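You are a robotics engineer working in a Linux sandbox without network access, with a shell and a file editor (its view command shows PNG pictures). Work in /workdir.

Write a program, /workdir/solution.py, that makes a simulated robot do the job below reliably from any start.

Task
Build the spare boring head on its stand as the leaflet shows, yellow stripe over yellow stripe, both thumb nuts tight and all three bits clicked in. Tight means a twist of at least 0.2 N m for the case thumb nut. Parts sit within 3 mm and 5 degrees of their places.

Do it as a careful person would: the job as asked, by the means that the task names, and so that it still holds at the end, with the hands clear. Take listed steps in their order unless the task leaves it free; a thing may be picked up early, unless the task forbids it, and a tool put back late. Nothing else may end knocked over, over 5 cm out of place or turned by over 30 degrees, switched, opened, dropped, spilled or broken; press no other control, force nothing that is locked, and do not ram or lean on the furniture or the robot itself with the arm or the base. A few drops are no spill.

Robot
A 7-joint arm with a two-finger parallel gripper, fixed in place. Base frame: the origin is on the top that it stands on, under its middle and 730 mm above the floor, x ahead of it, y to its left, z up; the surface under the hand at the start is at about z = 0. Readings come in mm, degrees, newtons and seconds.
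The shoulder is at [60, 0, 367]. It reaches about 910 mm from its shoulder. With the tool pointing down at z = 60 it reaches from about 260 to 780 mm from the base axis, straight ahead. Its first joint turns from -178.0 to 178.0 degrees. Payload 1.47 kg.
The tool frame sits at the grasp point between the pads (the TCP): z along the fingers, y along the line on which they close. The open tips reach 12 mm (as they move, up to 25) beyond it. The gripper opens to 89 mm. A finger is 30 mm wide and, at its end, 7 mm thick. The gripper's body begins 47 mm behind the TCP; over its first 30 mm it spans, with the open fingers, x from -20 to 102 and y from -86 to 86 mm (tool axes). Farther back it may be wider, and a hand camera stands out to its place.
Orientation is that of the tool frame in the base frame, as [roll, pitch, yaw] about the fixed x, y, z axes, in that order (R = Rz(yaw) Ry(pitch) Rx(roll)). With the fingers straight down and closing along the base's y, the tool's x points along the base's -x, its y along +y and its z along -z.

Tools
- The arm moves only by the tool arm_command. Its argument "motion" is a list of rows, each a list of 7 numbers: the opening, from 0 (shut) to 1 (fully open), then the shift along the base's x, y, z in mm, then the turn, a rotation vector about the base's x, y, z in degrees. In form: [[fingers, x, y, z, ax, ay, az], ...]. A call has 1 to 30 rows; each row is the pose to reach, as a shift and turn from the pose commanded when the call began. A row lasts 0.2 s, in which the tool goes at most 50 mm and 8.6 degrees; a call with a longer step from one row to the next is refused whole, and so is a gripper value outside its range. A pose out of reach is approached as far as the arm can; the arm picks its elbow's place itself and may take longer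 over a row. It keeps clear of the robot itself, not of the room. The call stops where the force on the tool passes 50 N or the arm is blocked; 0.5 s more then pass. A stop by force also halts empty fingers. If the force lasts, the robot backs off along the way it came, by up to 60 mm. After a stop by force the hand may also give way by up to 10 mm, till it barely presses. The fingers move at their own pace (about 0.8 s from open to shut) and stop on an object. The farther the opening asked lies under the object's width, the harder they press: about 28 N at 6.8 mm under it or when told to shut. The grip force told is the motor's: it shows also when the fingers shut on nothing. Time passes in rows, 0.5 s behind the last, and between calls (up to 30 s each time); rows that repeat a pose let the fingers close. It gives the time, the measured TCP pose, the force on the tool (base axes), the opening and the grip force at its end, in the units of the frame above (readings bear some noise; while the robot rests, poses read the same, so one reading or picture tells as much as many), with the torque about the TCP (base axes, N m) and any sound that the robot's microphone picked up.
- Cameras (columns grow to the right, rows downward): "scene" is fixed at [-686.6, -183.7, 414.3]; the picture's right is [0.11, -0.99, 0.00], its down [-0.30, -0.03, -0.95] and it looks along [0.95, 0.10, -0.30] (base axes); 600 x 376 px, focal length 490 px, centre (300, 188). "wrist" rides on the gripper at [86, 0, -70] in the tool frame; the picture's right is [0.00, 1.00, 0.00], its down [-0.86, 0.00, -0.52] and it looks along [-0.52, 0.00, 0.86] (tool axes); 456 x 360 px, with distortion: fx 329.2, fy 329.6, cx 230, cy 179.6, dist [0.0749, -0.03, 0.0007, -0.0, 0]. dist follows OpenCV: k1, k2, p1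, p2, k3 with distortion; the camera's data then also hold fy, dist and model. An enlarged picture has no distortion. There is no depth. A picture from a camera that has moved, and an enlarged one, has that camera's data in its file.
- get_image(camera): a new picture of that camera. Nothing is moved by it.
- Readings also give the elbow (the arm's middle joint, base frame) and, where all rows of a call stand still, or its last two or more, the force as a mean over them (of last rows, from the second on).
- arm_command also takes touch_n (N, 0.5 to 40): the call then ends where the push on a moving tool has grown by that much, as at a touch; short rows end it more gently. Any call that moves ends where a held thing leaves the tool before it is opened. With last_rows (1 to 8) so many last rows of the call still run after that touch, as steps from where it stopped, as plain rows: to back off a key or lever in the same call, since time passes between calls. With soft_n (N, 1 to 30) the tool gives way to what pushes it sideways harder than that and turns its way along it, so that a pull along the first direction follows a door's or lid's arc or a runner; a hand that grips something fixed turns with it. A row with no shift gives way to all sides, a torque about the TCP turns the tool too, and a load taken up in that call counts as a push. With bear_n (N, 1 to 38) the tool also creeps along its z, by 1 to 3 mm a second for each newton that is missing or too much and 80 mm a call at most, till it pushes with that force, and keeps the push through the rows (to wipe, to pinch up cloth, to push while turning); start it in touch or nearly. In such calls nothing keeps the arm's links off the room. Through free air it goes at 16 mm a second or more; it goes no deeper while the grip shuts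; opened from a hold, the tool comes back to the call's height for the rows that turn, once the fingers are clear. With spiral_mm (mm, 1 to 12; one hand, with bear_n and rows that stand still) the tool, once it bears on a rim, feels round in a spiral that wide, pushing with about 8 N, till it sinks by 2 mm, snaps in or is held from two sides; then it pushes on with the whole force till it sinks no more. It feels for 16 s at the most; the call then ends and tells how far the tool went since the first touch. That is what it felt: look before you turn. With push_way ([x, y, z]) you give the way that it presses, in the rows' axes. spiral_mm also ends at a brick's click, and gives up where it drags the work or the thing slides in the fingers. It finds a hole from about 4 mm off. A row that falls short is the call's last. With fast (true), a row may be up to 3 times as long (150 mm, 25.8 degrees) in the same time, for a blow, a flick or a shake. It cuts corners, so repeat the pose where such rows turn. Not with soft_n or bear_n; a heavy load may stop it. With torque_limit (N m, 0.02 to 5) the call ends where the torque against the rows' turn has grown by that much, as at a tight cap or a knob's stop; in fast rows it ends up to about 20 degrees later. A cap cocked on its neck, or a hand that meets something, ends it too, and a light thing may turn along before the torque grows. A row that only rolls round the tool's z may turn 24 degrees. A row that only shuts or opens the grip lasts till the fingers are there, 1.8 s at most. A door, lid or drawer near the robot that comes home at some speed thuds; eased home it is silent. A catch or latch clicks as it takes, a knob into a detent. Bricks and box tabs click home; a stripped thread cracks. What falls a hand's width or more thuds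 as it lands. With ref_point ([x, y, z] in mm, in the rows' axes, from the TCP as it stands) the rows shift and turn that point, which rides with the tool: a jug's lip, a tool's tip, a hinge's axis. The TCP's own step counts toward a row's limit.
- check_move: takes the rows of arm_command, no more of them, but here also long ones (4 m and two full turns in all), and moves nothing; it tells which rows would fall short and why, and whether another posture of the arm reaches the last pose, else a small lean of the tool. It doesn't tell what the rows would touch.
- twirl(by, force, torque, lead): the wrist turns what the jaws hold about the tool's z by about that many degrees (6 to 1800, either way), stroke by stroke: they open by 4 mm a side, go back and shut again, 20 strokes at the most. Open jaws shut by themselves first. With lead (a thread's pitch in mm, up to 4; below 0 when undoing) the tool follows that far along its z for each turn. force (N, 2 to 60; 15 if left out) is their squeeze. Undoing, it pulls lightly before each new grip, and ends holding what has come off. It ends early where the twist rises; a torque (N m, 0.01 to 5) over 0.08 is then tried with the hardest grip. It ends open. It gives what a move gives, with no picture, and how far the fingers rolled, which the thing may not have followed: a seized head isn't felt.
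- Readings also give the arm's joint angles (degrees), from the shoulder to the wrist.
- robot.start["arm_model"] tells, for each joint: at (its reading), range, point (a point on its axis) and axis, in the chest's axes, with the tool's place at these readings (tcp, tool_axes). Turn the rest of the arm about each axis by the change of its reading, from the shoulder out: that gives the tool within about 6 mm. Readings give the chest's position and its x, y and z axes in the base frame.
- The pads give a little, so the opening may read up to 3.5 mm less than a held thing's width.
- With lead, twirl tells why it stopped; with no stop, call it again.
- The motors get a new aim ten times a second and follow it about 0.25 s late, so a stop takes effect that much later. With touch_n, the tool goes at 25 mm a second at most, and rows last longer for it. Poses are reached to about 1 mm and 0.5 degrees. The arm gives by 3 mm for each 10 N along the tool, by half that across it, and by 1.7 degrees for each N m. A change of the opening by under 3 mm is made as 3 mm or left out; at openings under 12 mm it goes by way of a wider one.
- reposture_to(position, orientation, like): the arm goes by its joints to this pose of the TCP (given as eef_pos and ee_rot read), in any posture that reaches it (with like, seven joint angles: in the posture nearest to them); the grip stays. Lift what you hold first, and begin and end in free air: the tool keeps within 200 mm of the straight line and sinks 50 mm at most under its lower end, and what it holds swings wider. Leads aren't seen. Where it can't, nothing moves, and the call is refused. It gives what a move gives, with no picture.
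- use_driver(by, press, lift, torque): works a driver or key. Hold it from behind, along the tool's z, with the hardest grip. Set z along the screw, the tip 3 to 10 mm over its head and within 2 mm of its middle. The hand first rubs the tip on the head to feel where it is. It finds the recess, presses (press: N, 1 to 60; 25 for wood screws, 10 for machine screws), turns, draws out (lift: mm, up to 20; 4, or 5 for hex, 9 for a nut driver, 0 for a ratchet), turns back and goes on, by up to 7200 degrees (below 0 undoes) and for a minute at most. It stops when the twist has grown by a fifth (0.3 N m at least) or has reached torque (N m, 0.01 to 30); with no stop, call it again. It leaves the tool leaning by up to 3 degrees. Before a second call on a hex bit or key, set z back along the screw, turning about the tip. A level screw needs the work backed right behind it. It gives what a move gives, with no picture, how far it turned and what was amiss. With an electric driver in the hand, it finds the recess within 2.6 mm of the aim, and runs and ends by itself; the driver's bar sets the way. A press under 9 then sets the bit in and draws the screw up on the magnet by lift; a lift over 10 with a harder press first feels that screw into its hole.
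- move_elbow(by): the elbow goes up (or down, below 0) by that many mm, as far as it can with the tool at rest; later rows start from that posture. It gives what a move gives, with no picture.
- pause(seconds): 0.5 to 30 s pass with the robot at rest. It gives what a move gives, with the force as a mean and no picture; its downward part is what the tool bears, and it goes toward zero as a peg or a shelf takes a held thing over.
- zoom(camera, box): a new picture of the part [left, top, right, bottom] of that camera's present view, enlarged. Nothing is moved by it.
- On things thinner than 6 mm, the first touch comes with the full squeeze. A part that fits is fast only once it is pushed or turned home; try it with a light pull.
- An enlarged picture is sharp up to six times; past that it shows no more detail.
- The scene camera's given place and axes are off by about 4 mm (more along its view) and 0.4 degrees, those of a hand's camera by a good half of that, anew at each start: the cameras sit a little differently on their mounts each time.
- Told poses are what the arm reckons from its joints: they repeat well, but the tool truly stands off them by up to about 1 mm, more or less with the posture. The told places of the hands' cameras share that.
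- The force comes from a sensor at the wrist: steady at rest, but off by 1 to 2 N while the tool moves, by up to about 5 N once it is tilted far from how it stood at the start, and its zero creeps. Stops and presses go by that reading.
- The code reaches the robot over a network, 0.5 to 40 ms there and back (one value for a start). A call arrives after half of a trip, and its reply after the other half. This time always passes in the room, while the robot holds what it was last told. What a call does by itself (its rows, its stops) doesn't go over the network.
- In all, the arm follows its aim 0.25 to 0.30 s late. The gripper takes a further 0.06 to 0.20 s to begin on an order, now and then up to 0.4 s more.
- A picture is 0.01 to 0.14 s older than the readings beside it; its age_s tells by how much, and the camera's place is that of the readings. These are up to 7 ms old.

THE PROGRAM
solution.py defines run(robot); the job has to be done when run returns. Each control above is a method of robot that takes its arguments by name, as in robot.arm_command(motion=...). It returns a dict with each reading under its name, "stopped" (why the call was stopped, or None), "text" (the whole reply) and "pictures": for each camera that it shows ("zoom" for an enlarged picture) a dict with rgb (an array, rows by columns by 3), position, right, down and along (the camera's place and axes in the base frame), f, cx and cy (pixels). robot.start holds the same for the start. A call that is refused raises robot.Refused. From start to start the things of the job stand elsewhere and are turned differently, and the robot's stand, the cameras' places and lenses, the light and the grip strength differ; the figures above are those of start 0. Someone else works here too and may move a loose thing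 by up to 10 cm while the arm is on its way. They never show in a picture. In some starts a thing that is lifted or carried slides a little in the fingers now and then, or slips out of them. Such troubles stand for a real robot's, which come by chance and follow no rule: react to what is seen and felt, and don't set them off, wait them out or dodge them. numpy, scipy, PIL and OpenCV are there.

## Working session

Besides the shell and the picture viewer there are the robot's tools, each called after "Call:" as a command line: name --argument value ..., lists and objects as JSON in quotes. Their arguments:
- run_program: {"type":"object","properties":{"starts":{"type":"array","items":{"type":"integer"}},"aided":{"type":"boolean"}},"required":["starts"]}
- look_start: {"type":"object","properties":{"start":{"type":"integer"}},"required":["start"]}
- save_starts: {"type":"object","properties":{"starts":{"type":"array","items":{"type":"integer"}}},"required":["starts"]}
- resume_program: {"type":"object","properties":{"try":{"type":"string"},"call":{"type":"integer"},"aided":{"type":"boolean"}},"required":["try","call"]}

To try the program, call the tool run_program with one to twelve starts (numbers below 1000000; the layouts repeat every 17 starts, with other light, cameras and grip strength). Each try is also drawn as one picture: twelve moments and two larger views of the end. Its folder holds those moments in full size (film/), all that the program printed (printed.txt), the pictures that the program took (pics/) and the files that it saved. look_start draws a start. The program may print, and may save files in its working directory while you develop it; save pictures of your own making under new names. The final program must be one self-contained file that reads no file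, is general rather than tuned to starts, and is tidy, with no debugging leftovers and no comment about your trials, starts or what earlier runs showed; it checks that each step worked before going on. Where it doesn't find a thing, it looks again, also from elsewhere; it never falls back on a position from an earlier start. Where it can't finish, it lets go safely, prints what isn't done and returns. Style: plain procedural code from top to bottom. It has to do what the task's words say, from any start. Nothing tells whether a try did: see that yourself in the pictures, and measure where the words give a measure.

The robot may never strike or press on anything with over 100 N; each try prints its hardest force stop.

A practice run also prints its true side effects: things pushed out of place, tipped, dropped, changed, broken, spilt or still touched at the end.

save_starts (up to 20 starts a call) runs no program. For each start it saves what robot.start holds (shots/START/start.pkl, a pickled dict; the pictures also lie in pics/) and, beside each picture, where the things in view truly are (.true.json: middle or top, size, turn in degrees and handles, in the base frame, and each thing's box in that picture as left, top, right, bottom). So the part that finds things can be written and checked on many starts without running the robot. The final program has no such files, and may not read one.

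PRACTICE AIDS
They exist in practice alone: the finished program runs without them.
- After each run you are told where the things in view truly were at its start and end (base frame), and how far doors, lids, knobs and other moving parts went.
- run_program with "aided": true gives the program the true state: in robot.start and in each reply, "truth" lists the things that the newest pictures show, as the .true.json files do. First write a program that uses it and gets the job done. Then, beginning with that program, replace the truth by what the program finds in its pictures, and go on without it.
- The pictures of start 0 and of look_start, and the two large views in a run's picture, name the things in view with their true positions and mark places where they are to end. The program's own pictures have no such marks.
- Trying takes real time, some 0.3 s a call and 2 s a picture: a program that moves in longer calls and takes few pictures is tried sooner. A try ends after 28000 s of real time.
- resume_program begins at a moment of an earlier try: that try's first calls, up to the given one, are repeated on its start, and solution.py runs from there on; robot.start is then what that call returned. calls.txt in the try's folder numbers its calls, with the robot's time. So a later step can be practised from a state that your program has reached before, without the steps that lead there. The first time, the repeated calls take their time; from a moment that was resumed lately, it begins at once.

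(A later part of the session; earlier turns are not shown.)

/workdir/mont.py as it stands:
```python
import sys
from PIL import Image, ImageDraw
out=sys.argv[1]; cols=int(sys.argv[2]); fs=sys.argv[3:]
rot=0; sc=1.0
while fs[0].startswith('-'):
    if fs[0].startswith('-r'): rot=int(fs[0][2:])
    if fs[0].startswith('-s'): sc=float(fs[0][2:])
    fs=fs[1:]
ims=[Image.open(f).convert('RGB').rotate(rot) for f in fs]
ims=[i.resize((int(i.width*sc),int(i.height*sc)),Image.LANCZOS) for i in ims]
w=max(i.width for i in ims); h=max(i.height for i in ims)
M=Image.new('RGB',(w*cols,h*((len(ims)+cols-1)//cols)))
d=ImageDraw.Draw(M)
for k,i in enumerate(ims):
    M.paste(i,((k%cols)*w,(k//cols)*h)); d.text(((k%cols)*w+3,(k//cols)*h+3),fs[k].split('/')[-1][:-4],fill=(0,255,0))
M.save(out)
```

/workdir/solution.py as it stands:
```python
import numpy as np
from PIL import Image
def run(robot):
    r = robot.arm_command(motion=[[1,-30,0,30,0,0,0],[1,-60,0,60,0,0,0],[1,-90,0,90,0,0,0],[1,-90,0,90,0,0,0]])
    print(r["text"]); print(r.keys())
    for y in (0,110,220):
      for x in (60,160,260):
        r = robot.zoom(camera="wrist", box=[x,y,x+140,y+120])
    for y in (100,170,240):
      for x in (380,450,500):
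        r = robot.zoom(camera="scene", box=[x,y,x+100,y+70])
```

```bash
cd /workdir; python3 -c "
import json,pickle
for s in (0,17,34,5,22,9,26):
    d=pickle.load(open(f'shots/{s}/start.pkl','rb'))
    print('==',s,d['eef_pos'],d['joint angles'],d['pictures']['scene']['position'],d['pictures']['scene']['f'], {k:v for k,v in d['pictures']['wrist'].items() if k in('f','cx','cy','fy','dist')},d['pictures']['wrist']['rgb'].shape)
    t=json.load(open(f'shots/{s}/pics/000_scene.true.json'))
    print([(th['name'][:8],th['centre'],th['tilt']) for th in t['things']][:5])
import numpy as np
from scipy.spatial.transform import Rotation as Ro
for s in range(17):
    d=pickle.load(open(f'shots/{s}/start.pkl','rb'))
    w=d['pictures']['wrist']; R=Ro.from_euler('xyz',d['ee_rot'],degrees=True).as_matrix()
    print(s,(R.T@(w['position']-d['eef_pos'])).round(1),(R.T@w['along']).round(3),(R.T@w['right']).round(3),w['f'],w['cx'],w['cy'],w['dist'],d['chest position'],d['arm_model']['point'][0],d['grip_width'])
"
mkdir -p dev; cat > dev/base0.py <<'EOF'
import numpy as np, pickle, time
from scipy.spatial.transform import Rotation as Ro
S = {}
def Rof(r): return Ro.from_euler('xyz', r["ee_rot"], degrees=True).as_matrix()
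def init(robot):
    S['robot']=robot; S['r']=robot.start; S['p']=np.array(robot.start['eef_pos']); S['R']=Rof(robot.start); S['g']=1.0
def down(yaw, tilt=0):
    """tool x points along yaw; tilt>0 turns the camera view toward straight down"""
    return (Ro.from_euler('z',yaw,degrees=True)*Ro.from_euler('x',180,degrees=True)*Ro.from_euler('y',tilt,degrees=True)).as_matrix()
def rows_to(p,R,g,step=45,astep=8,hold=1):
    d=np.array(p,float)-S['p']; rv=Ro.from_matrix(R@S['R'].T).as_rotvec(degrees=True)
    n=int(max(1,np.ceil(np.linalg.norm(d)/step),np.ceil(np.linalg.norm(rv)/astep)))
    return [[g,*(d*k/n),*(rv*k/n)] for k in list(range(1,n+1))+[n]*hold]
def go(p=None,R=None,g=None,step=45,astep=8,hold=1,**kw):
    p=S['p'] if p is None else np.array(p,float); R=S['R'] if R is None else R; g=S['g'] if g is None else g
    while True:
        rows=rows_to(p,R,g,step,astep,hold); part=rows[:30]
        r=S['robot'].arm_command(motion=[[float(v) for v in x] for x in part],**kw)
        S['r']=r; S['g']=g
        if r['stopped'] or np.linalg.norm(np.array(r['eef_pos'])-S['p']-np.array(part[-1][1:4]))>8:
            print('STOP',r['text']); S['p']=np.array(r['eef_pos']); S['R']=Rof(r); return r
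        S['p']=S['p']+np.array(part[-1][1:4]); S['R']=Ro.from_rotvec(part[-1][4:],degrees=True).as_matrix()@S['R']
        if len(rows)<=30: return r
CAM=np.array([86,0,-70.]); ALONG=np.array([-0.517,0,0.856])
def view_pose(t,yaw,tilt,dist):
    R=down(yaw,tilt); return np.array(t,float)-R@(CAM+ALONG*dist),R
def zoomc(z,cx=228,cy=180):
    w,h=228/z,180/z
    return S['robot'].zoom(camera='wrist',box=[cx-w,cy-h,cx+w,cy+h])
def brief(r): return ' | '.join(l for l in r['text'].split('\n') if not l.startswith(('chest','elbow')))
EOF
cat dev/base0.py > solution.py; cat >> solution.py <<'EOF'
def run(robot):
    init(robot); t0=time.time()
    r=robot.zoom(camera='scene',box=[280,0,480,125])
    r=go([330,-250,300],down(-90)); print(brief(r), r['pictures'].keys(),time.time()-t0)
    r=go([330,-250,200],down(-60)); print(brief(r),time.time()-t0)
    r=robot.zoom(camera='scene',box=[260,50,540,225])
    r=go([330,-250,200],down(0)); print(brief(r),time.time()-t0)
    r=robot.zoom(camera='scene',box=[260,50,540,225])
    st=[410,-250,50]
    for yaw,tilt,dist,z in ((0,31,330,1.5),(0,31,250,2),(-90,0,260,1.5),(90,0,260,1.5),(80,-20,260,1.5)):
        p,R=view_pose(st,yaw,tilt,dist)
        if yaw==90: go([400,-200,300],down(0))
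        r=go(p,R); print(brief(r),time.time()-t0)
        r=zoomc(z); print(r['text'],time.time()-t0)
    print(r['truth'])
EOF
```

```text
== 0 [402.4, 228.6, 363.9] [48.0, -12.7, -13.1, 123.9, -3.1, 68.5, -143.6] [-686.6 -183.7  414.3] 489.5 {'f': 329.2, 'cx': 230.0, 'cy': 179.6, 'fy': 329.6, 'dist': array([ 0.0749, -0.03  ,  0.0007, -0.    ,  0.    ])} (360, 456, 3)
[('bronze b', [468.0, 280.0, 9.0], 0), ('side spi', [404.0, 293.0, 11.0], 97), ('drive sp', [585.0, -86.0, 34.0], 0), ('needle b', [222.0, -326.0, 6.0], 0), ('gear cas', [-50.0, -226.0, 20.0], 0)]
== 17 [446.1, 97.1, 339.4] [91.6, -39.6, -63.5, 127.3, -36.0, 75.9, -135.5] [ 157.3  339.1 1064.5] 394.8 {'f': 329.2, 'cx': 230.0, 'cy': 179.6, 'fy': 329.6, 'dist': array([ 0.0749, -0.03  ,  0.0007, -0.    ,  0.    ])} (360, 456, 3)
[('bronze b', [468.0, 280.0, 9.0], 0), ('side spi', [404.0, 293.0, 11.0], 97), ('needle b', [348.0, -170.0, 6.0], 0), ('bronze b', [369.0, -48.0, 9.0], 0), ('drive sp', [585.0, -86.0, 34.0], 0)]
== 34 [462.3, -18.5, 298.2] [86.3, 59.7, -109.8, 128.6, 54.7, 85.2, 133.9] [-610.9 -276.6  574.4] 434.4 {'f': 329.2, 'cx': 230.0, 'cy': 179.6, 'fy': 329.6, 'dist': array([ 0.0749, -0.03  ,  0.0007, -0.    ,  0.    ])} (360, 456, 3)
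[('bronze b', [468.0, 280.0, 9.0], 0), ('side spi', [404.0, 293.0, 11.0], 97), ('needle b', [348.0, -170.0, 6.0], 0), ('drive sp', [585.0, -86.0, 34.0], 0), ('needle b', [392.0, -119.0, 6.0], 0)]
== 5 [458.5, -63.4, 300.1] [-97.1, -53.1, 70.7, 129.0, 50.0, 80.1, 131.0] [ -41.4   67.6 1106.7] 484.8 {'f': 329.2, 'cx': 230.0, 'cy': 179.6, 'fy': 329.6, 'dist': array([ 0.0749, -0.03  ,  0.0007, -0.    ,  0.    ])} (360, 456, 3)
[('bronze b', [285.0, -180.0, 9.0], 90), ('side spi', [411.0, 57.0, 30.0], 0), ('needle b', [51.0, -570.0, 6.0], 0), ('bronze b', [341.0, 164.0, 9.0], 0), ('drive sp', [303.0, -174.0, 34.0], 0)]
== 22 [275.9, -240.1, 313.8] [-53.8, -28.4, 5.2, 145.8, 2.8, 62.5, 129.5] [-239.8 -240.2 1075.5] 476.3 {'f': 329.2, 'cx': 230.0, 'cy': 179.6, 'fy': 329.6, 'dist': array([ 0.0749, -0.03  ,  0.0007, -0.    ,  0.    ])} (360, 456, 3)
[('bronze b', [285.0, -180.0, 9.0], 90), ('side spi', [411.0, 57.0, 30.0], 0), ('needle b', [51.0, -570.0, 6.0], 0), ('drive sp', [303.0, -174.0, 34.0], 0), ('needle b', [-136.0, -477.0, 6.0], 0)]
== 9 [461.3, 35.6, 364.1] [88.9, -45.8, -63.5, 122.5, -40.2, 84.0, -140.5] [   9.    86.2 1128.2] 516.5 {'f': 329.2, 'cx': 230.0, 'cy': 179.6, 'fy': 329.6, 'dist': array([ 0.0749, -0.03  ,  0.0007, -0.    ,  0.    ])} (360, 456, 3)
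[('bronze b', [530.0, 122.0, 9.0], 0), ('side spi', [349.0, -104.0, 28.0], 24), ('needle b', [234.0, -269.0, 6.0], 0), ('bronze b', [408.0, 243.0, 9.0], 0), ('drive sp', [415.0, -78.0, 34.0], 0)]
== 26 [427.0, -256.6, 328.7] [0.8, -5.0, -34.8, 121.2, -3.2, 62.8, 147.6] [ 164.4  218.  1108.2] 416.1 {'f': 329.2, 'cx': 230.0, 'cy': 179.6, 'fy': 329.6, 'dist': array([ 0.0749, -0.03  ,  0.0007, -0.    ,  0.    ])} (360, 456, 3)
[('bronze b', [530.0, 122.0, 9.0], 0), ('side spi', [349.0, -104.0, 28.0], 24), ('needle b', [234.0, -269.0, 6.0], 0), ('bronze b', [408.0, 243.0, 9.0], 0), ('drive sp', [415.0, -78.0, 34.0], 0)]
0 [ 85.7   0.3 -70.5] [-0.517 -0.001  0.856] [0.    1.    0.001] 329.2 230.0 179.6 [ 0.0749 -0.03    0.0007 -0.      0.    ] [0.0, -0.1, 366.8] [60.0, 0.0, 0.0] 88.8
1 [ 85.5  -0.2 -70.3] [-0.516  0.     0.857] [0.001 1.    0.   ] 329.2 230.0 179.6 [ 0.0749 -0.03    0.0007 -0.      0.    ] [0.1, -0.1, 366.9] [60.0, 0.0, 0.0] 88.7
2 [ 85.6  -0.4 -70.7] [-0.517  0.002  0.856] [ 0.001  1.    -0.002] 329.2 230.0 179.6 [ 0.0749 -0.03    0.0007 -0.      0.    ] [0.0, 0.0, 367.1] [60.0, 0.0, 0.0] 88.8
3 [ 85.3  -0.1 -70.6] [-0.518  0.     0.856] [-0.  1. -0.] 329.2 230.0 179.6 [ 0.0749 -0.03    0.0007 -0.      0.    ] [-0.1, -0.0, 367.1] [60.0, 0.0, 0.0] 88.8
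4 [ 86.1   0.2 -70.7] [-0.518  0.001  0.855] [-0.     1.    -0.001] 329.2 230.0 179.6 [ 0.0749 -0.03    0.0007 -0.      0.    ] [-0.3, 0.2, 366.9] [60.0, 0.0, 0.0] 88.7
5 [ 85.9  -0.2 -70.4] [-0.517 -0.001  0.856] [0.    1.    0.002] 329.2 230.0 179.6 [ 0.0749 -0.03    0.0007 -0.      0.    ] [-0.1, 0.2, 367.0] [60.0, 0.0, 0.0] 88.8
6 [ 85.1  -0.2 -70.8] [-0.517  0.001  0.856] [ 0.     1.    -0.002] 329.2 230.0 179.6 [ 0.0749 -0.03    0.0007 -0.      0.    ] [-0.1, -0.1, 367.1] [60.0, 0.0, 0.0] 88.8
7 [ 85.3   0.6 -70.8] [-0.518 -0.     0.855] [0.001 1.    0.001] 329.2 230.0 179.6 [ 0.0749 -0.03    0.0007 -0.      0.    ] [0.0, 0.1, 367.1] [60.0, 0.0, 0.0] 88.7
8 [ 85.5   0.3 -70.9] [-0.517 -0.001  0.856] [-0.001  1.     0.001] 329.2 230.0 179.6 [ 0.0749 -0.03    0.0007 -0.      0.    ] [0.1, -0.1, 366.9] [60.0, 0.0, 0.0] 88.7
9 [ 85.4   0.4 -70.7] [-0.517  0.     0.856] [ 0.  1. -0.] 329.2 230.0 179.6 [ 0.0749 -0.03    0.0007 -0.      0.    ] [0.0, 0.0, 367.0] [60.0, 0.0, 0.0] 88.7
10 [ 85.6  -0.4 -70.7] [-0.518  0.     0.855] [0.001 1.    0.   ] 329.2 230.0 179.6 [ 0.0749 -0.03    0.0007 -0.      0.    ] [0.0, 0.1, 366.9] [60.0, 0.0, 0.0] 88.8
11 [ 85.7  -0.6 -70.7] [-0.517 -0.002  0.856] [0.    1.    0.003] 329.2 230.0 179.6 [ 0.0749 -0.03    0.0007 -0.      0.    ] [-0.1, 0.1, 367.0] [60.0, 0.0, 0.0] 88.9
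12 [ 85.4  -0.2 -70.8] [-0.519 -0.002  0.855] [-0.001  1.     0.002] 329.2 230.0 179.6 [ 0.0749 -0.03    0.0007 -0.      0.    ] [-0.0, 0.2, 366.8] [60.0, 0.0, 0.0] 88.9
13 [ 85.3   0.  -70.9] [-0.516 -0.002  0.856] [-0.002  1.     0.001] 329.2 230.0 179.6 [ 0.0749 -0.03    0.0007 -0.      0.    ] [-0.1, 0.0, 366.9] [60.0, 0.0, 0.0] 88.8
14 [ 85.5   0.1 -70.9] [-0.518 -0.001  0.855] [-0.002  1.     0.   ] 329.2 230.0 179.6 [ 0.0749 -0.03    0.0007 -0.      0.    ] [0.1, 0.2, 366.9] [60.0, 0.0, 0.0] 88.7
15 [ 85.9   0.  -70.7] [-0.517 -0.001  0.856] [-0.001  1.     0.   ] 329.2 230.0 179.6 [ 0.0749 -0.03    0.0007 -0.      0.    ] [-0.0, -0.0, 367.1] [60.0, 0.0, 0.0] 88.8
16 [ 85.4   0.5 -70.7] [-0.517 -0.     0.856] [-0.  1.  0.] 329.2 230.0 179.6 [ 0.0749 -0.03    0.0007 -0.      0.    ] [-0.1, 0.1, 367.0] [60.0, 0.0, 0.0] 88.7
```

Call:
run_program --starts '[11]' --aided true

```text
start 11: the program ran to its end; ended at 21 s after 17 calls; force stops 0; side effects: none; picture: runs/006_start11/film.png
truly, at the start (base frame, mm): bronze bush middle [615.0, -36.0, 9.0], turned -2.0 degrees; side spindle middle [689.0, -342.0, 30.0], turned 128.0 degrees; needle bearing middle [270.0, -335.0, 6.0], turned -155.0 degrees; bronze bush middle [552.0, -284.0, 9.0], turned -74.0 degrees; drive spindle middle [432.0, -407.0, 34.0], turned -155.0 degrees; needle bearing middle [383.0, -388.0, 6.0], turned 7.0 degrees; bronze bush middle [554.0, -399.0, 9.0], turned -153.0 degrees; side spindle middle [493.0, -377.0, 30.0], turned 88.0 degrees; needle bearing middle [275.0, -395.0, 6.0], turned -58.0 degrees; dowel pin middle [655.0, -407.0, 14.0], turned -51.0 degrees; dowel pin middle [634.0, -353.0, 14.0], turned 119.0 degrees; gear case middle [259.0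, -84.0, 20.0], turned -156.0 degrees; case thumb nut middle [511.0, -175.0, 9.0], turned 19.0 degrees; case thumb nut middle [576.0, -350.0, 9.0], turned 120.0 degrees; dowel drill middle [202.0, -323.0, 34.0], turned 100.0 degrees; hinge cup bit middle [74.0, -204.0, 12.0], turned -105.0 degrees
truly, at the end (base frame, mm): bronze bush middle [615.0, -36.0, 9.0], turned -2.0 degrees; side spindle middle [689.0, -342.0, 30.0], turned 128.0 degrees; needle bearing middle [270.0, -335.0, 6.0], turned -155.0 degrees; bronze bush middle [552.0, -284.0, 9.0], turned -74.0 degrees; drive spindle middle [432.0, -407.0, 34.0], turned -155.0 degrees; needle bearing middle [383.0, -388.0, 6.0], turned 7.0 degrees; bronze bush middle [554.0, -399.0, 9.0], turned -153.0 degrees; side spindle middle [493.0, -377.0, 30.0], turned 88.0 degrees; needle bearing middle [275.0, -395.0, 6.0], turned -58.0 degrees; gear case middle [259.0, -84.0, 20.0], turned -156.0 degrees; case thumb nut middle [511.0, -175.0, 9.0], turned 19.0 degrees; case thumb nut middle [576.0, -350.0, 9.0], turned 120.0 degrees; dowel drill middle [202.0, -323.0, 34.0], turned 100.0 degrees; hinge cup bit middle [74.0, -204.0, 12.0], turned -105.0 degrees; dowel drill middle [148.0, -333.0, 34.0], turned 100.0 degrees; spindle holder middle [682.0, -144.0, 14.0], turned -170.0 degrees
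 0.4, 0.2] | moment: [-0.04, -0.09, 0.05] | grip_width: 88.9 | grip_force: 0.0 | joint angles: [1.9, 2.1, -17.4, 143.8, -33.2, 36.9, -68.2] | joints allow a turn about the tool's z of: [240.0, -100.0] 10.671406507492065
1.51 times; it has an f, cx and cy of its own 10.999330997467041
[{'name': 'bronze bush', 'centre': [615.0, -36.0, 9.0], 'size': [19.0, 19.0, 18.0], 'yaw': -2.0, 'tilt': 180, 'foot_top_z': [0.0, 18.0]}, {'name': 'side spindle', 'centre': [689.0, -342.0, 30.0], 'size': [24.0, 24.0, 59.0], 'yaw': 128.0, 'tilt': 0, 'foot_top_z': [0.0, 59.0]}, {'name': 'needle bearing', 'centre': [270.0, -335.0, 6.0], 'size': [21.0, 21.0, 12.0], 'yaw': -155.0, 'tilt': 0, 'foot_top_z': [0.0, 12.0]}, {'name': 'bronze bush', 'centre': [552.0, -284.0, 9.0], 'size': [19.0, 19.0, 18.0], 'yaw': -74.0, 'tilt': 0, 'foot_top_z': [0.0, 18.0]}, {'name': 'drive spindle', 'centre': [432.0, -407.0, 34.0], 'size': [24.0, 24.0, 68.0], 'yaw': -155.0, 'tilt': 0, 'foot_top_z': [0.0, 68.0]}, {'name': 'needle bearing', 'centre': [383.0, -388.0, 6.0], 'size': [21.0, 21.0, 12.0], 'yaw': 7.0, 'tilt': 0, 'foot_top_z': [0.0, 12.0]}, {'name': 'bronze bush', 'centre': [554.0, -399.0, 9.0], 'size': [19.0, 19.0, 18.0], 'yaw': -153.0, 'tilt': 0, 'foot_top_z': [0.0, 18.0]}, {'name': 'side spindle', 'centre': [493.0, -377.0, 30.0], 'size': [24.0, 24.0, 59.0], 'yaw': 88.0, 'tilt': 0, 'foot_top_z': [0.0, 59.0]}, {'name': 'needle bearing', 'centre': [275.0, -395.0, 6.0], 'size': [21.0, 21.0, 12.0], 'yaw': -58.0, 'tilt': 0, 'foot_top_z': [0.0, 12.0]}, {'name': 'dowel pin', 'centre': [655.0, -407.0, 14.0], 'size': [8.0, 8.0, 28.0], 'yaw': -51.0, 'tilt': 0, 'foot_top_z': [0.0, 28.0]}, {'name': 'dowel pin', 'centre': [634.0, -353.0, 14.0], 'size': [8.0, 8.0, 28.0], 'yaw': 119.0, 'tilt': 0, 'foot_top_z': [0.0, 28.0]},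 {'name': 'gear case', 'centre': [259.0, -84.0, 20.0], 'size': [160.0, 48.0, 40.0], 'yaw': -156.0, 'tilt': 0, 'foot_top_z': [0.0, 40.0]}, {'name': 'case thumb nut', 'centre': [511.0, -175.0, 9.0], 'size': [26.0, 26.0, 18.0], 'yaw': 19.0, 'tilt': 0, 'foot_top_z': [0.0, 18.0]}, {'name': 'case thumb nut', 'centre': [576.0, -350.0, 9.0], 'size': [26.0, 26.0, 18.0], 'yaw': 120.0, 'tilt': 0, 'foot_top_z': [0.0, 18.0]}, {'name': 'dowel drill', 'centre': [202.0, -323.0, 34.0], 'size': [10.0, 10.0, 58.0], 'yaw': 100.0, 'tilt': 0, 'foot_top_z': [5.0, 63.0]}, {'name': 'hinge cup bit', 'centre': [74.0, -204.0, 12.0], 'size': [35.0, 35.0, 58.0], 'yaw': -105.0, 'tilt': 75, 'foot_top_z': [-13.0, 37.0]}]
```

```bash
cd /workdir; cut -c1-330 runs/006_start11/printed.txt | head -20; python3 mont.py pics/m.png 3 $(ls runs/006_start11/pics/*zoom.png)
```

```text
time_s: 3.2 | eef_pos: [329.7, -250.4, 300.4] | ee_rot: [179.9, 0.1, -90.2] | ft_force: [0.0, -0.1, -0.2] | moment: [0.0, 0.01, 0.0] | grip_width: 88.9 | grip_force: 0.0 | joint angles: [-39.1, -17.7, -3.5, 139.5, -1.3, 58.3, 48.4] | joints allow a turn about the tool's z of: [130.0, -270.0] dict_keys([]) 1.6961102485656738
time_s: 4.7 | eef_pos: [330.3, -250.4, 199.8] | ee_rot: [179.9, 0.0, -60.0] | ft_force: [0.3, 0.1, -0.2] | moment: [-0.02, 0.05, 0.01] | grip_width: 88.9 | grip_force: 0.1 | joint angles: [-35.2, -6.9, -7.7, 147.9, -1.6, 39.0, 18.4] | joints allow a turn about the tool's z of: [160.0, -200.0] 2.293515682220459
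time_s: 7.1 | eef_pos: [330.4, -250.1, 200.2] | ee_rot: [179.9, -0.1, 0.2] | ft_force: [0.1, -0.3, -0.1] | moment: [0.03, 0.01, 0.0] | grip_width: 88.9 | grip_force: 0.2 | joint angles: [-30.3, -7.2, -12.6, 148.0, -2.5, 39.0, -41.1] | joints allow a turn about the tool's z of: [220.0, -140.0] 3.5269856452941895
time_s: 8.7 | eef_pos: [373.1, -250.7, 276.0] | ee_rot: [-179.7, -31.0, -0.2] | ft_force: [-0.1, 0.0, -0.1] | moment: [0.0, -0.02, 0.04] | grip_width: 88.9 | grip_force: 0.0 | joint angles: [-21.4, -23.0, -24.1, 155.4, 29.1, 26.5, -69.4] | joints allow a turn about the tool's z of: [260.0, -170.0] 4.64797043800354
1.51 times; it has an f, cx and cy of its own 4.964989900588989
time_s: 9.8 | eef_pos: [373.0, -251.0, 195.4] | ee_rot: [-179.7, -30.9, -0.2] | ft_force: [0.5, -0.2, -0.6] | moment: [0.02, 0.02, 0.04] | grip_width: 88.9 | grip_force: 0.0 | joint angles: [-0.9, -8.8, -40.4, 154.9, 61.0, 16.8, -98.9] | joints allow a turn about the tool's z of: [270.0, -170.0] 5.401540279388428
2.01 times; it has an f, cx and cy of its own 5.751246213912964
time_s: 13.0 | eef_pos: [410.0, -299.1, 202.4] | ee_rot: [179.8, -0.1, -90.1] | ft_force: [0.1, -0.1, -0.2] | moment: [0.0, 0.02, 0.0] | grip_width: 88.9 | grip_force: 0.1 | joint angles: [-18.1, 9.3, -22.6, 128.7, 4.9, 42.9, 46.0] | joints allow a turn about the tool's z of: [130.0, -220.0] 6.950738430023193
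1.51 times; it has an f, cx and cy of its own 7.319622039794922
time_s: 19.3 | eef_pos: [410.4, -201.9, 202.5] | ee_rot: [-179.7, -0.1, 89.9] | ft_force: [0.0, 0.2, 0.1] | moment: [-0.05, 0.0, 0.01] | grip_width: 88.9 | grip_force: 0.2 | joint angles: [-4.5, -0.8, -25.5, 140.4, -0.6, 40.6, -119.4] | joints allow a turn about the tool's z of: [290.0, -50.0] 9.714822053909302
1.51 times; it has an f, cx and cy of its own 10.095083713531494
time_s: 20.7 | eef_pos: [427.2, -154.1, 176.5] | ee_rot: [-180.0, 19.9, 79.9] | ft_force: [-0.6, 0.4, 0.2] | moment: [-0.04, -0.09, 0.05] | grip_width: 88.9 | grip_force: 0.0 | joint angles: [1.9, 2.1, -17.4, 143.8, -33.2, 36.9, -68.2] | joints allow a turn about the tool's z of: [240.0, -100.0] 10.671406507492065
1.51 times; it has an f, cx and cy of its own 10.999330997467041
[{'name': 'bronze bush', 'centre': [615.0, -36.0, 9.0], 'size': [19.0, 19.0, 18.0], 'yaw': -2.0, 'tilt': 180, 'foot_top_z': [0.0, 18.0]}, {'name': 'side spindle', 'centre': [689.0, -342.0, 30.0], 'size': [24.0, 24.0, 59.0], 'yaw': 128.0, 'tilt': 0, 'foot_top_z': [0.0, 59.0]}, {'name': 'needle bearing', 'centre': [270.0, -335.0, 
```

View /workdir/pics/m.png

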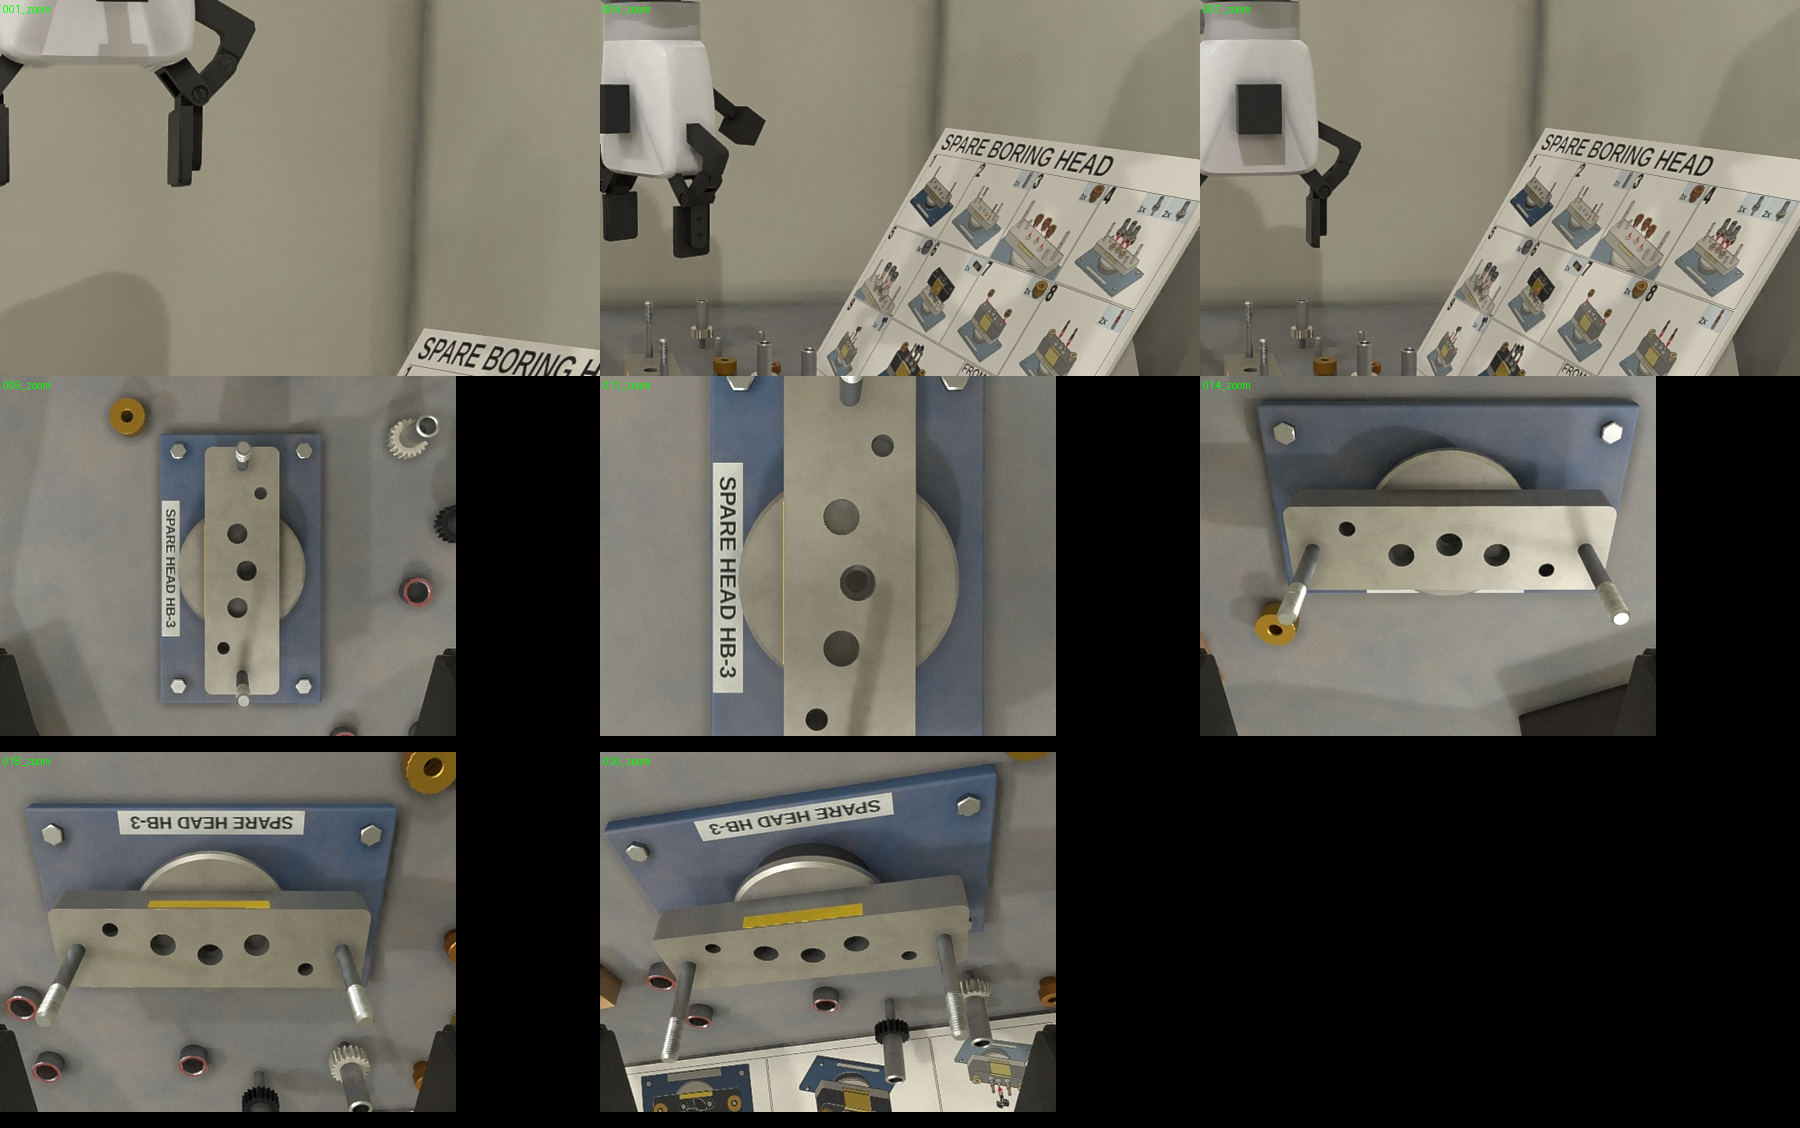

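```bash
cd /workdir; cat dev/base0.py > solution.py; cat >> solution.py <<'EOF'
def run(robot):
    init(robot); t0=time.time()
    go([330,-250,300],down(-60)); go([400,-200,300],down(60))
    def look(t,yaw,tilt,dist,z):
        p,R=view_pose(t,yaw,tilt,dist); r=go(p,R,hold=3); zoomc(z,230,180)
    look([493,-377,30],90,-25,300,3.6)
    look([432,-407,34],90,-25,300,3.6)
    look([383,-388,6],90,-25,330,6)
    look([552,-284,9],90,-25,330,6)
    look([576,-350,9],90,-25,330,6)
    look([634,-353,14],90,-25,330,6)
    look([410,-250,60],90,-25,330,1.7)
    go([450,-200,300],down(0))
    for t in ([493,-377,30],[432,-407,34],[383,-388,6],[552,-284,9],[615,-36,9],[511,-175,9]):
        look(t,0,31,280 if t[1]>-380 else 330,6)
    look([259,-84,40],-20,31,300,1.7)
    go([330,-250,300],down(-60))
    look([202,-323,34],-60,-10,300,3.6)
    look([160,-330,34],-60,31,350,1.8)
    look([74,-204,12],-90,15,300,3.6)
    look([74,-204,12],-135,5,300,3.6)
EOF
```

```text
(no output)
```

Call:
run_program --starts '[11]'

```text
start 11: the program ran to its end; ended at 49 s after 40 calls; force stops 0; side effects: none; picture: runs/007_start11/film.png
truly, at the start (base frame, mm): bronze bush middle [615.0, -36.0, 9.0], turned -2.0 degrees; side spindle middle [689.0, -342.0, 30.0], turned 128.0 degrees; needle bearing middle [270.0, -335.0, 6.0], turned -155.0 degrees; bronze bush middle [552.0, -284.0, 9.0], turned -74.0 degrees; drive spindle middle [432.0, -407.0, 34.0], turned -155.0 degrees; needle bearing middle [383.0, -388.0, 6.0], turned 7.0 degrees; bronze bush middle [554.0, -399.0, 9.0], turned -153.0 degrees; side spindle middle [493.0, -377.0, 30.0], turned 88.0 degrees; needle bearing middle [275.0, -395.0, 6.0], turned -58.0 degrees; dowel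 pin middle [655.0, -407.0, 14.0], turned -51.0 degrees; dowel pin middle [634.0, -353.0, 14.0], turned 119.0 degrees; gear case middle [259.0, -84.0, 20.0], turned -156.0 degrees; case thumb nut middle [511.0, -175.0, 9.0], turned 19.0 degrees; case thumb nut middle [576.0, -350.0, 9.0], turned 120.0 degrees; dowel drill middle [202.0, -323.0, 34.0], turned 100.0 degrees; hinge cup bit middle [74.0, -204.0, 12.0], turned -105.0 degrees
truly, at the end (base frame, mm): bronze bush middle [615.0, -36.0, 9.0], turned -2.0 degrees; side spindle middle [689.0, -342.0, 30.0], turned 128.0 degrees; needle bearing middle [270.0, -335.0, 6.0], turned -155.0 degrees; drive spindle middle [432.0, -407.0, 34.0], turned -155.0 degrees; needle bearing middle [383.0, -388.0, 6.0], turned 7.0 degrees; side spindle middle [493.0, -377.0, 30.0], turned 88.0 degrees; needle bearing middle [275.0, -395.0, 6.0], turned -58.0 degrees; gear case middle [259.0, -84.0, 20.0], turned -156.0 degrees; case thumb nut middle [511.0, -175.0, 9.0], turned 19.0 degrees; case thumb nut middle [576.0, -350.0, 9.0], turned 120.0 degrees; dowel drill middle [202.0, -323.0, 34.0], turned 100.0 degrees; hinge cup bit middle [74.0, -204.0, 12.0], turned -105.0 degrees; dowel drill middle [148.0, -333.0, 34.0], turned 100.0 degrees; bit holder middle [148.0, -333.0, 11.0], turned -170.0 degrees
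STOP time_s: 37.1
eef_pos: [351.1, -124.4, 210.1]
ee_rot: [180.0, -30.9, -9.8]
ft_force: [0.1, 0.2, -0.1]
moment: [-0.03, 0.0, 0.02]
grip_width: 88.9
grip_force: 0.0
joint angles: [-22.2, -30.4, 11.1, 176.1, 66.4, 6.7, -65.8]
elbow: [-32.1, 49.0, 645.8]
out of reach, approached as far as the arm can: row 4 (row 4: the arm would meet the robot's body; short by 22.0 mm and 2.0 degrees)
joints allow a turn about the tool's z of: [80.0, 0.0]
chest position: [-0.1, 0.1, 367.0]
chest axes: [[1.0, 0.0, 0.0], [0.0, 1.0, 0.0], [0.0, 0.0, 1.0]]
STOP time_s: 45.6
eef_pos: [114.0, -266.7, 250.5]
ee_rot: [-178.9, -24.8, -73.0]
ft_force: [-0.4, 0.1, 0.5]
moment: [0.01, -0.05, 0.04]
grip_width: 88.9
grip_force: 0.1
joint angles: [-96.8, -63.8, 25.4, 180.3, 41.8, 42.2, -34.3]
elbow: [111.1, 238.0, 539.0]
out of reach, approached as far as the arm can: row 3 (row 3: the arm would meet the robot's body; short by 23.0 mm and 6.0 degrees)
joints allow a turn about the tool's z of: [0.0, -150.0]
chest position: [-0.1, 0.1, 367.0]
chest axes: [[1.0, 0.0, 0.0], [0.0, 1.0, 0.0], [0.0, 0.0, 1.0]]
```

```bash
cd /workdir; python3 mont.py pics/m.png 4 $(ls runs/007_start11/pics/*zoom.png)
```

```text
(no output)
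```

View /workdir/pics/m.png

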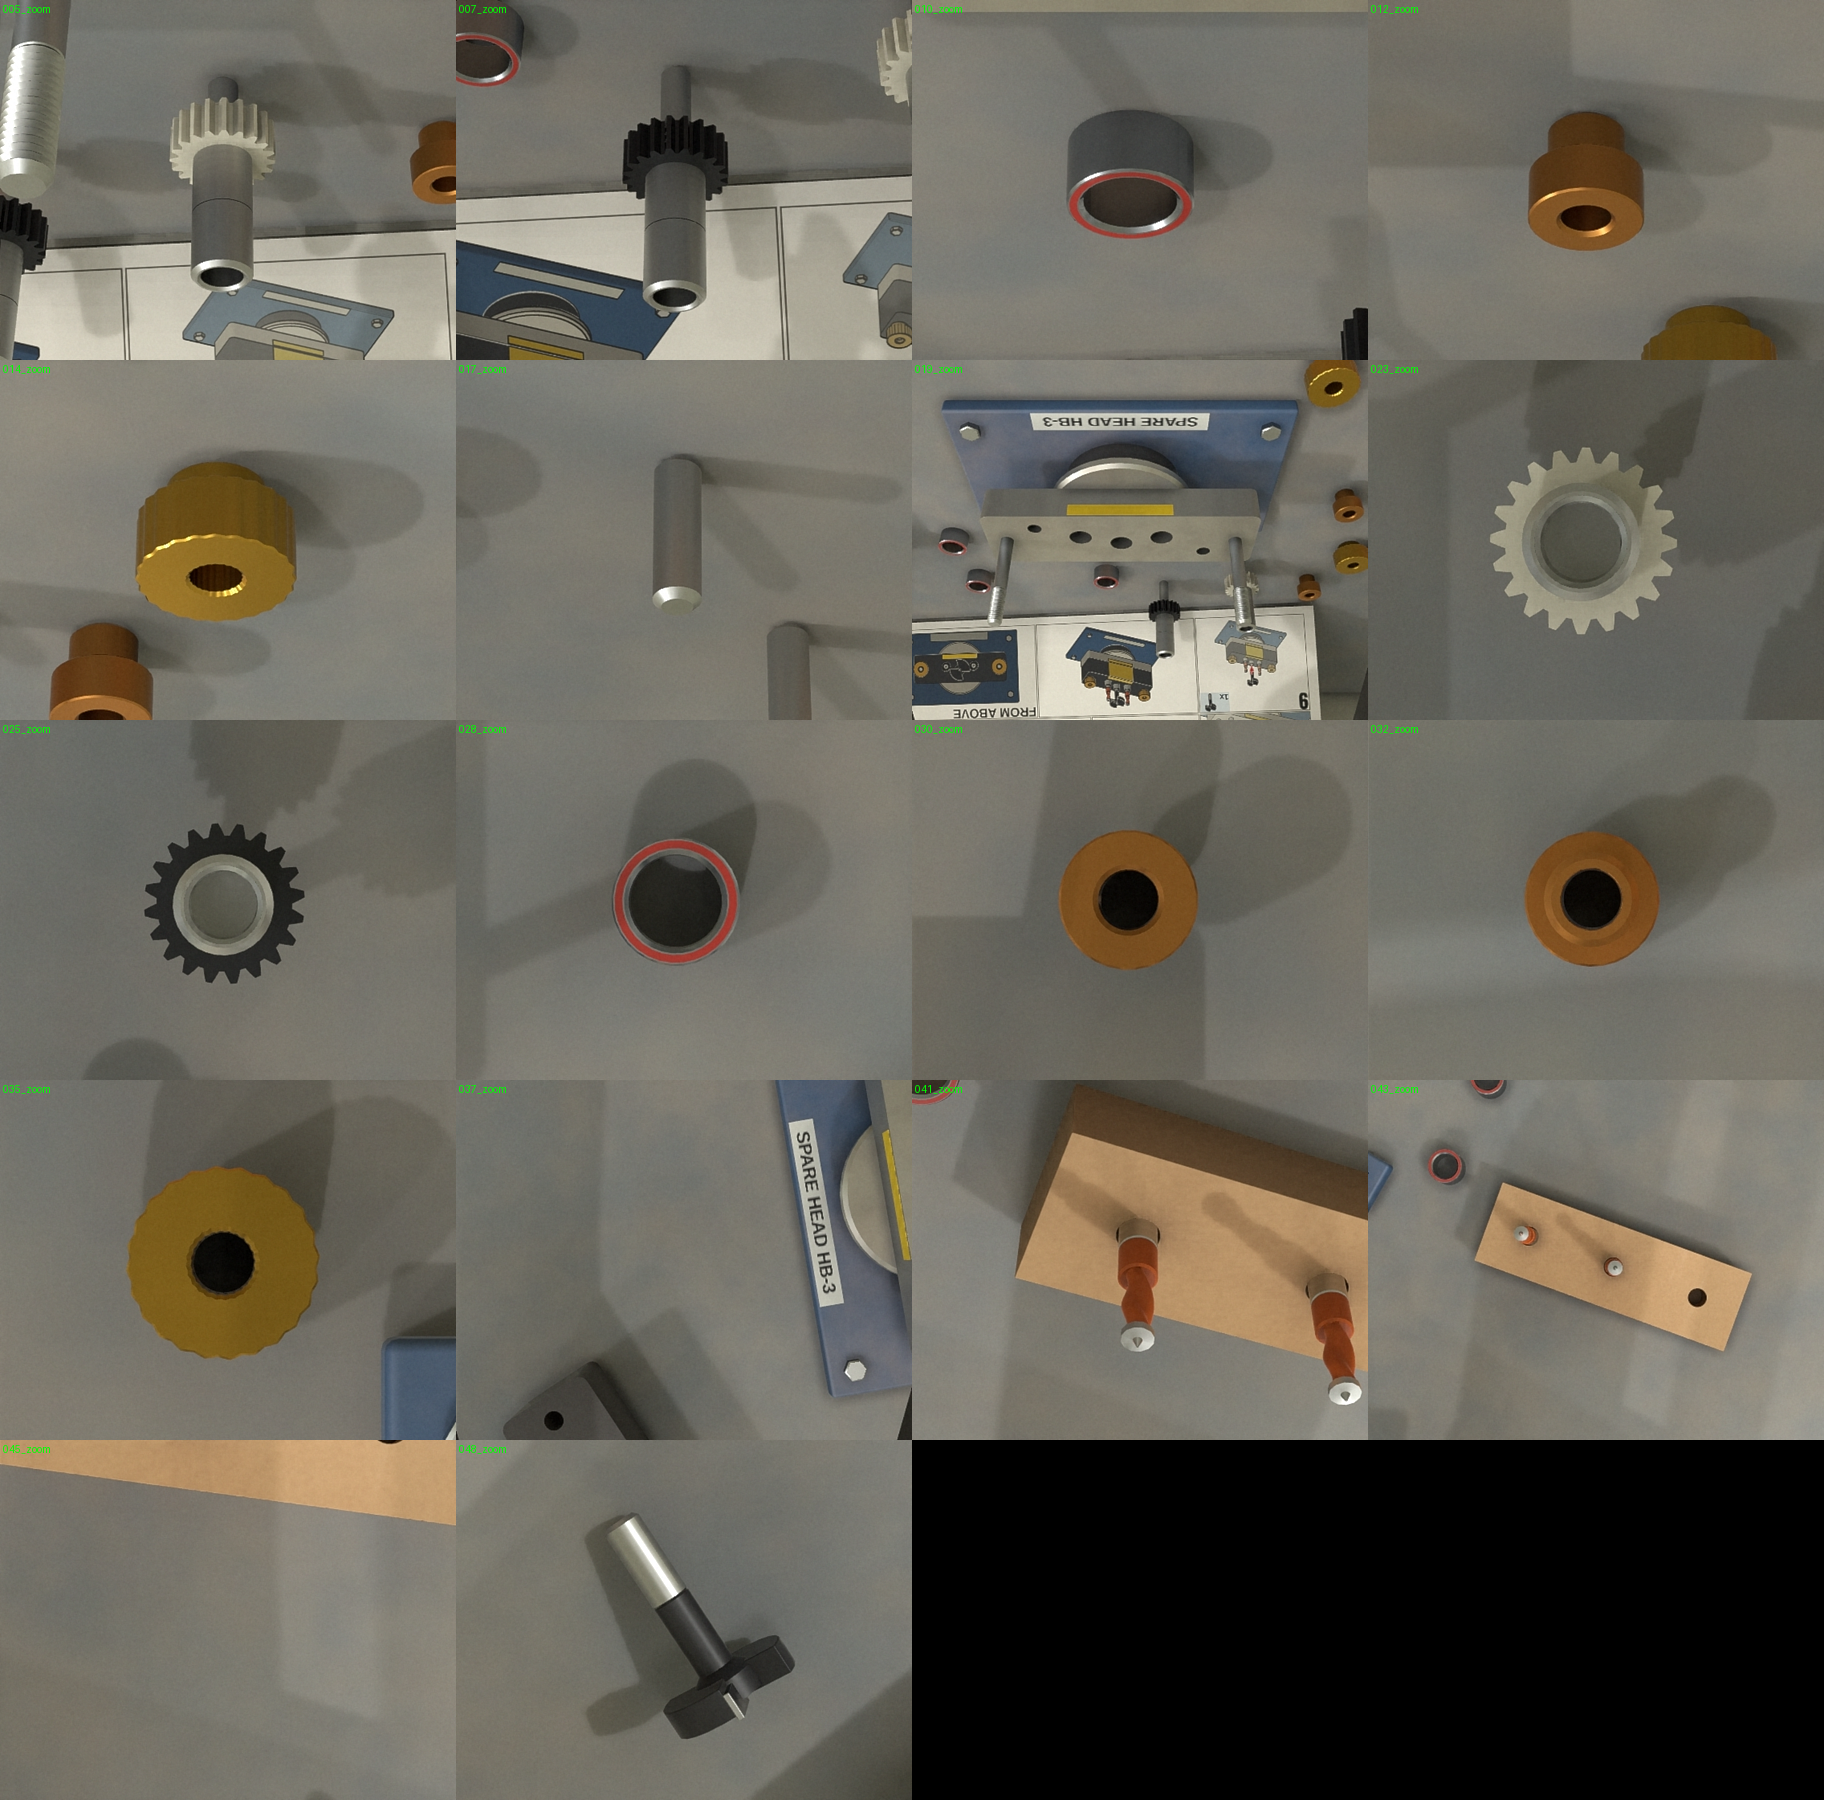

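```bash
cd /workdir; cat dev/base0.py > solution.py; cat >> solution.py <<'EOF'
def chk(robot,poses):
    rows=[]
    for p,R in poses:
        rows.append([1,*(np.array(p,float)-S['p']),*Ro.from_matrix(R@S['R'].T).as_rotvec(degrees=True)])
    t=time.time(); r=robot.check_move(motion=[[float(v) for v in x] for x in rows]); return r,time.time()-t
def run(robot):
    init(robot); t0=time.time()
    go([330,-150,420])
    r=robot.reposture_to(position=[360,0,420],orientation=[180,0,0],like=[0,-30,0,130,0,70,0]); print(r['text'],time.time()-t0)
    S['p']=np.array([360,0,420.]); S['R']=down(0)
    r=go([360,0,250]); print(brief(r))
    r,t=chk(robot,[([400,0,30],down(0))]); print(r,t)
    for x,y,yaw,tilt in [(260,0,0,0),(230,0,0,0),(200,0,0,0),(184,60,26,0),(184,60,26,-15),(184,60,26,-30),(184,60,26,-45),(171,125,48,0),(171,125,48,-15),(171,125,48,-30),(171,125,0,-30),(171,125,90,-30),(780,0,0,0),(837,181,13,0),(837,181,13,15),(837,181,13,25),(837,181,160,-25)]:
        z=60 if x==171 else 27
        r,t=chk(robot,[([x+80*(x<300),y,z+120],down(yaw,tilt)),([x,y,z],down(yaw,tilt))]); print(x,y,yaw,tilt,r['text'],round(t,2))
    go([360,0,420])
    r=robot.get_image(camera='wrist'); print(r.keys(), r['text'])
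    for az in (-60,-120,-60,0,60,120):
        a=np.radians(az); r=go([60+300*np.cos(a),300*np.sin(a),420],down(az)); print(brief(r)); robot.get_image(camera='wrist')
EOF
```

```text
(no output)
```

Call:
run_program --starts '[2]'

```text
start 2: the program ran to its end; ended at 25 s after 35 calls; force stops 3, the hardest at 81 N; side effects: none; picture: runs/008_start2/film.png
truly, at the start (base frame, mm): bronze bush middle [837.0, 181.0, 9.0], turned 68.0 degrees; side spindle middle [471.0, 75.0, 30.0], turned -169.0 degrees; needle bearing middle [365.0, 46.0, 6.0], turned -42.0 degrees; bronze bush middle [602.0, 285.0, 9.0], turned 49.0 degrees; drive spindle middle [685.0, 72.0, 34.0], turned -57.0 degrees; bronze bush middle [512.0, 128.0, 9.0], turned 84.0 degrees; side spindle middle [612.0, 323.0, 30.0], turned 179.0 degrees; dowel pin middle [709.0, 34.0, 14.0], turned -32.0 degrees; dowel pin middle [377.0, 94.0, 24.0], turned -167.0 degrees; gear case middle [190.0, 306.0, 20.0], turned 150.0 degrees; case thumb nut middle [745.0, 303.0, 9.0], turned -126.0 degrees; case thumb nut middle [832.0, 224.0, 9.0], turned -84.0 degrees; hinge cup bit middle [27.0, 237.0, 12.0], turned -160.0 degrees; spindle holder middle [655.0, 187.0, 14.0], turned -180.0 degrees; bit holder middle [171.0, 125.0, 11.0], turned 178.0 degrees; leaflet middle [403.0, -156.0, 133.0], turned -173.0 degrees
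truly, at the end (base frame, mm): bronze bush middle [837.0, 181.0, 9.0], turned 68.0 degrees; side spindle middle [471.0, 75.0, 30.0], turned -169.0 degrees; needle bearing middle [365.0, 46.0, 6.0], turned -42.0 degrees; bronze bush middle [602.0, 285.0, 9.0], turned 49.0 degrees; drive spindle middle [685.0, 72.0, 34.0], turned -57.0 degrees; needle bearing middle [200.0, 54.0, 6.0], turned -40.0 degrees; side spindle middle [612.0, 323.0, 30.0], turned 179.0 degrees; needle bearing middle [263.0, 28.0, 6.0], turned 100.0 degrees; dowel pin middle [709.0, 34.0, 14.0], turned -32.0 degrees; gear case middle [190.0, 306.0, 20.0], turned 150.0 degrees; case thumb nut middle [745.0, 303.0, 9.0], turned -126.0 degrees; case thumb nut middle [832.0, 224.0, 9.0], turned -84.0 degrees; dowel drill middle [224.0, 123.0, 34.0], turned 88.0 degrees; hinge cup bit middle [27.0, 237.0, 12.0], turned -160.0 degrees
73 N | stopped in row 4: the force on the tool passed its limit at 59 N (the readings are from after the stop); the commanded pose is now the measured one
STOP time_s: 15.7
eef_pos: [177.2, -215.8, 414.4]
ee_rot: [174.5, -7.6, -58.4]
ft_force: [-1.0, -0.9, -0.8]
moment: [0.08, -0.12, 0.02]
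grip_width: 88.8
grip_force: 0.2
joint angles: [-19.6, -59.5, -20.3, 144.3, -25.8, 89.2, 27.2]
elbow: [-159.9, 59.1, 558.0]
joints allow a turn about the tool's z of: [0.0, -270.0]
chest position: [0.0, 0.0, 367.1]
chest axes: [[1.0, 0.0, 0.0], [0.0, 1.0, 0.0001], [0.0, -0.0001, 1.0]]
hardest press of base, trunk or arm so far: 53 N
stops so far: 4, the hardest at 81 N
stopped in row 2: the force on the tool passed its limit at 81 N (the readings are from after the stop); the commanded pose is now the measured one
time_s: 15.7 | eef_pos: [177.2, -215.8, 414.4] | ee_rot: [174.5, -7.6, -58.4] | ft_force: [-1.0, -0.9, -0.8] | moment: [0.08, -0.12, 0.02] | grip_width: 88.8 | grip_force: 0.2 | joint angles: [-19.6, -59.5, -20.3, 144.3, -25.8, 89.2, 27.2] | joints allow a turn about the tool's z of: [0.0, -270.0] | hardest press of base, trunk or arm so far: 53 N | stops so far: 4, the hardest at 81 N | stopped in row 2: the force on the tool passed its limit at 81 N (the readings are from after the stop); the commanded pose is now the measured one
time_s: 18.1 | eef_pos: [359.0, 3.0, 419.8] | ee_rot: [-179.7, 2.6, 0.4] | ft_force: [-0.9, 0.3, 0.2] | moment: [-0.06, -0.14, 0.01] | grip_width: 88.8 | grip_force: 0.1 | joint angles: [12.6, -33.6, -9.1, 131.1, -4.5, 84.7, 5.3] | joints allow a turn about the tool's z of: [200.0, -260.0] | hardest press of base, trunk or arm so far: 53 N | stops so far: 4, the hardest at 81 N
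time_s: 20.7 | eef_pos: [208.2, 263.1, 419.7] | ee_rot: [-179.8, 2.4, 60.3] | ft_force: [-0.2, 0.6, 0.6] | moment: [-0.1, -0.05, 0.01] | grip_width: 88.8 | grip_force: 0.0 | joint angles: [39.3, -34.2, 15.5, 130.7, 8.5, 85.0, -9.1] | joints allow a turn about the tool's z of: [140.0, -240.0] | hardest press of base, trunk or arm so far: 53 N | stops so far: 4, the hardest at 81 N
time_s: 24.7 | eef_pos: [-92.0, 262.2, 419.6] | ee_rot: [-179.8, 2.6, 120.2] | ft_force: [-0.2, 0.0, 0.4] | moment: [-0.01, -0.06, 0.02] | grip_width: 88.8 | grip_force: 0.0 | joint angles: [165.2, -40.0, -31.8, 129.7, -18.7, 88.4, 21.0] | joints allow a turn about the tool's z of: [0.0, -30.0] | hardest press of base, trunk or arm so far: 53 N | stops so far: 4, the hardest at 81 N
```

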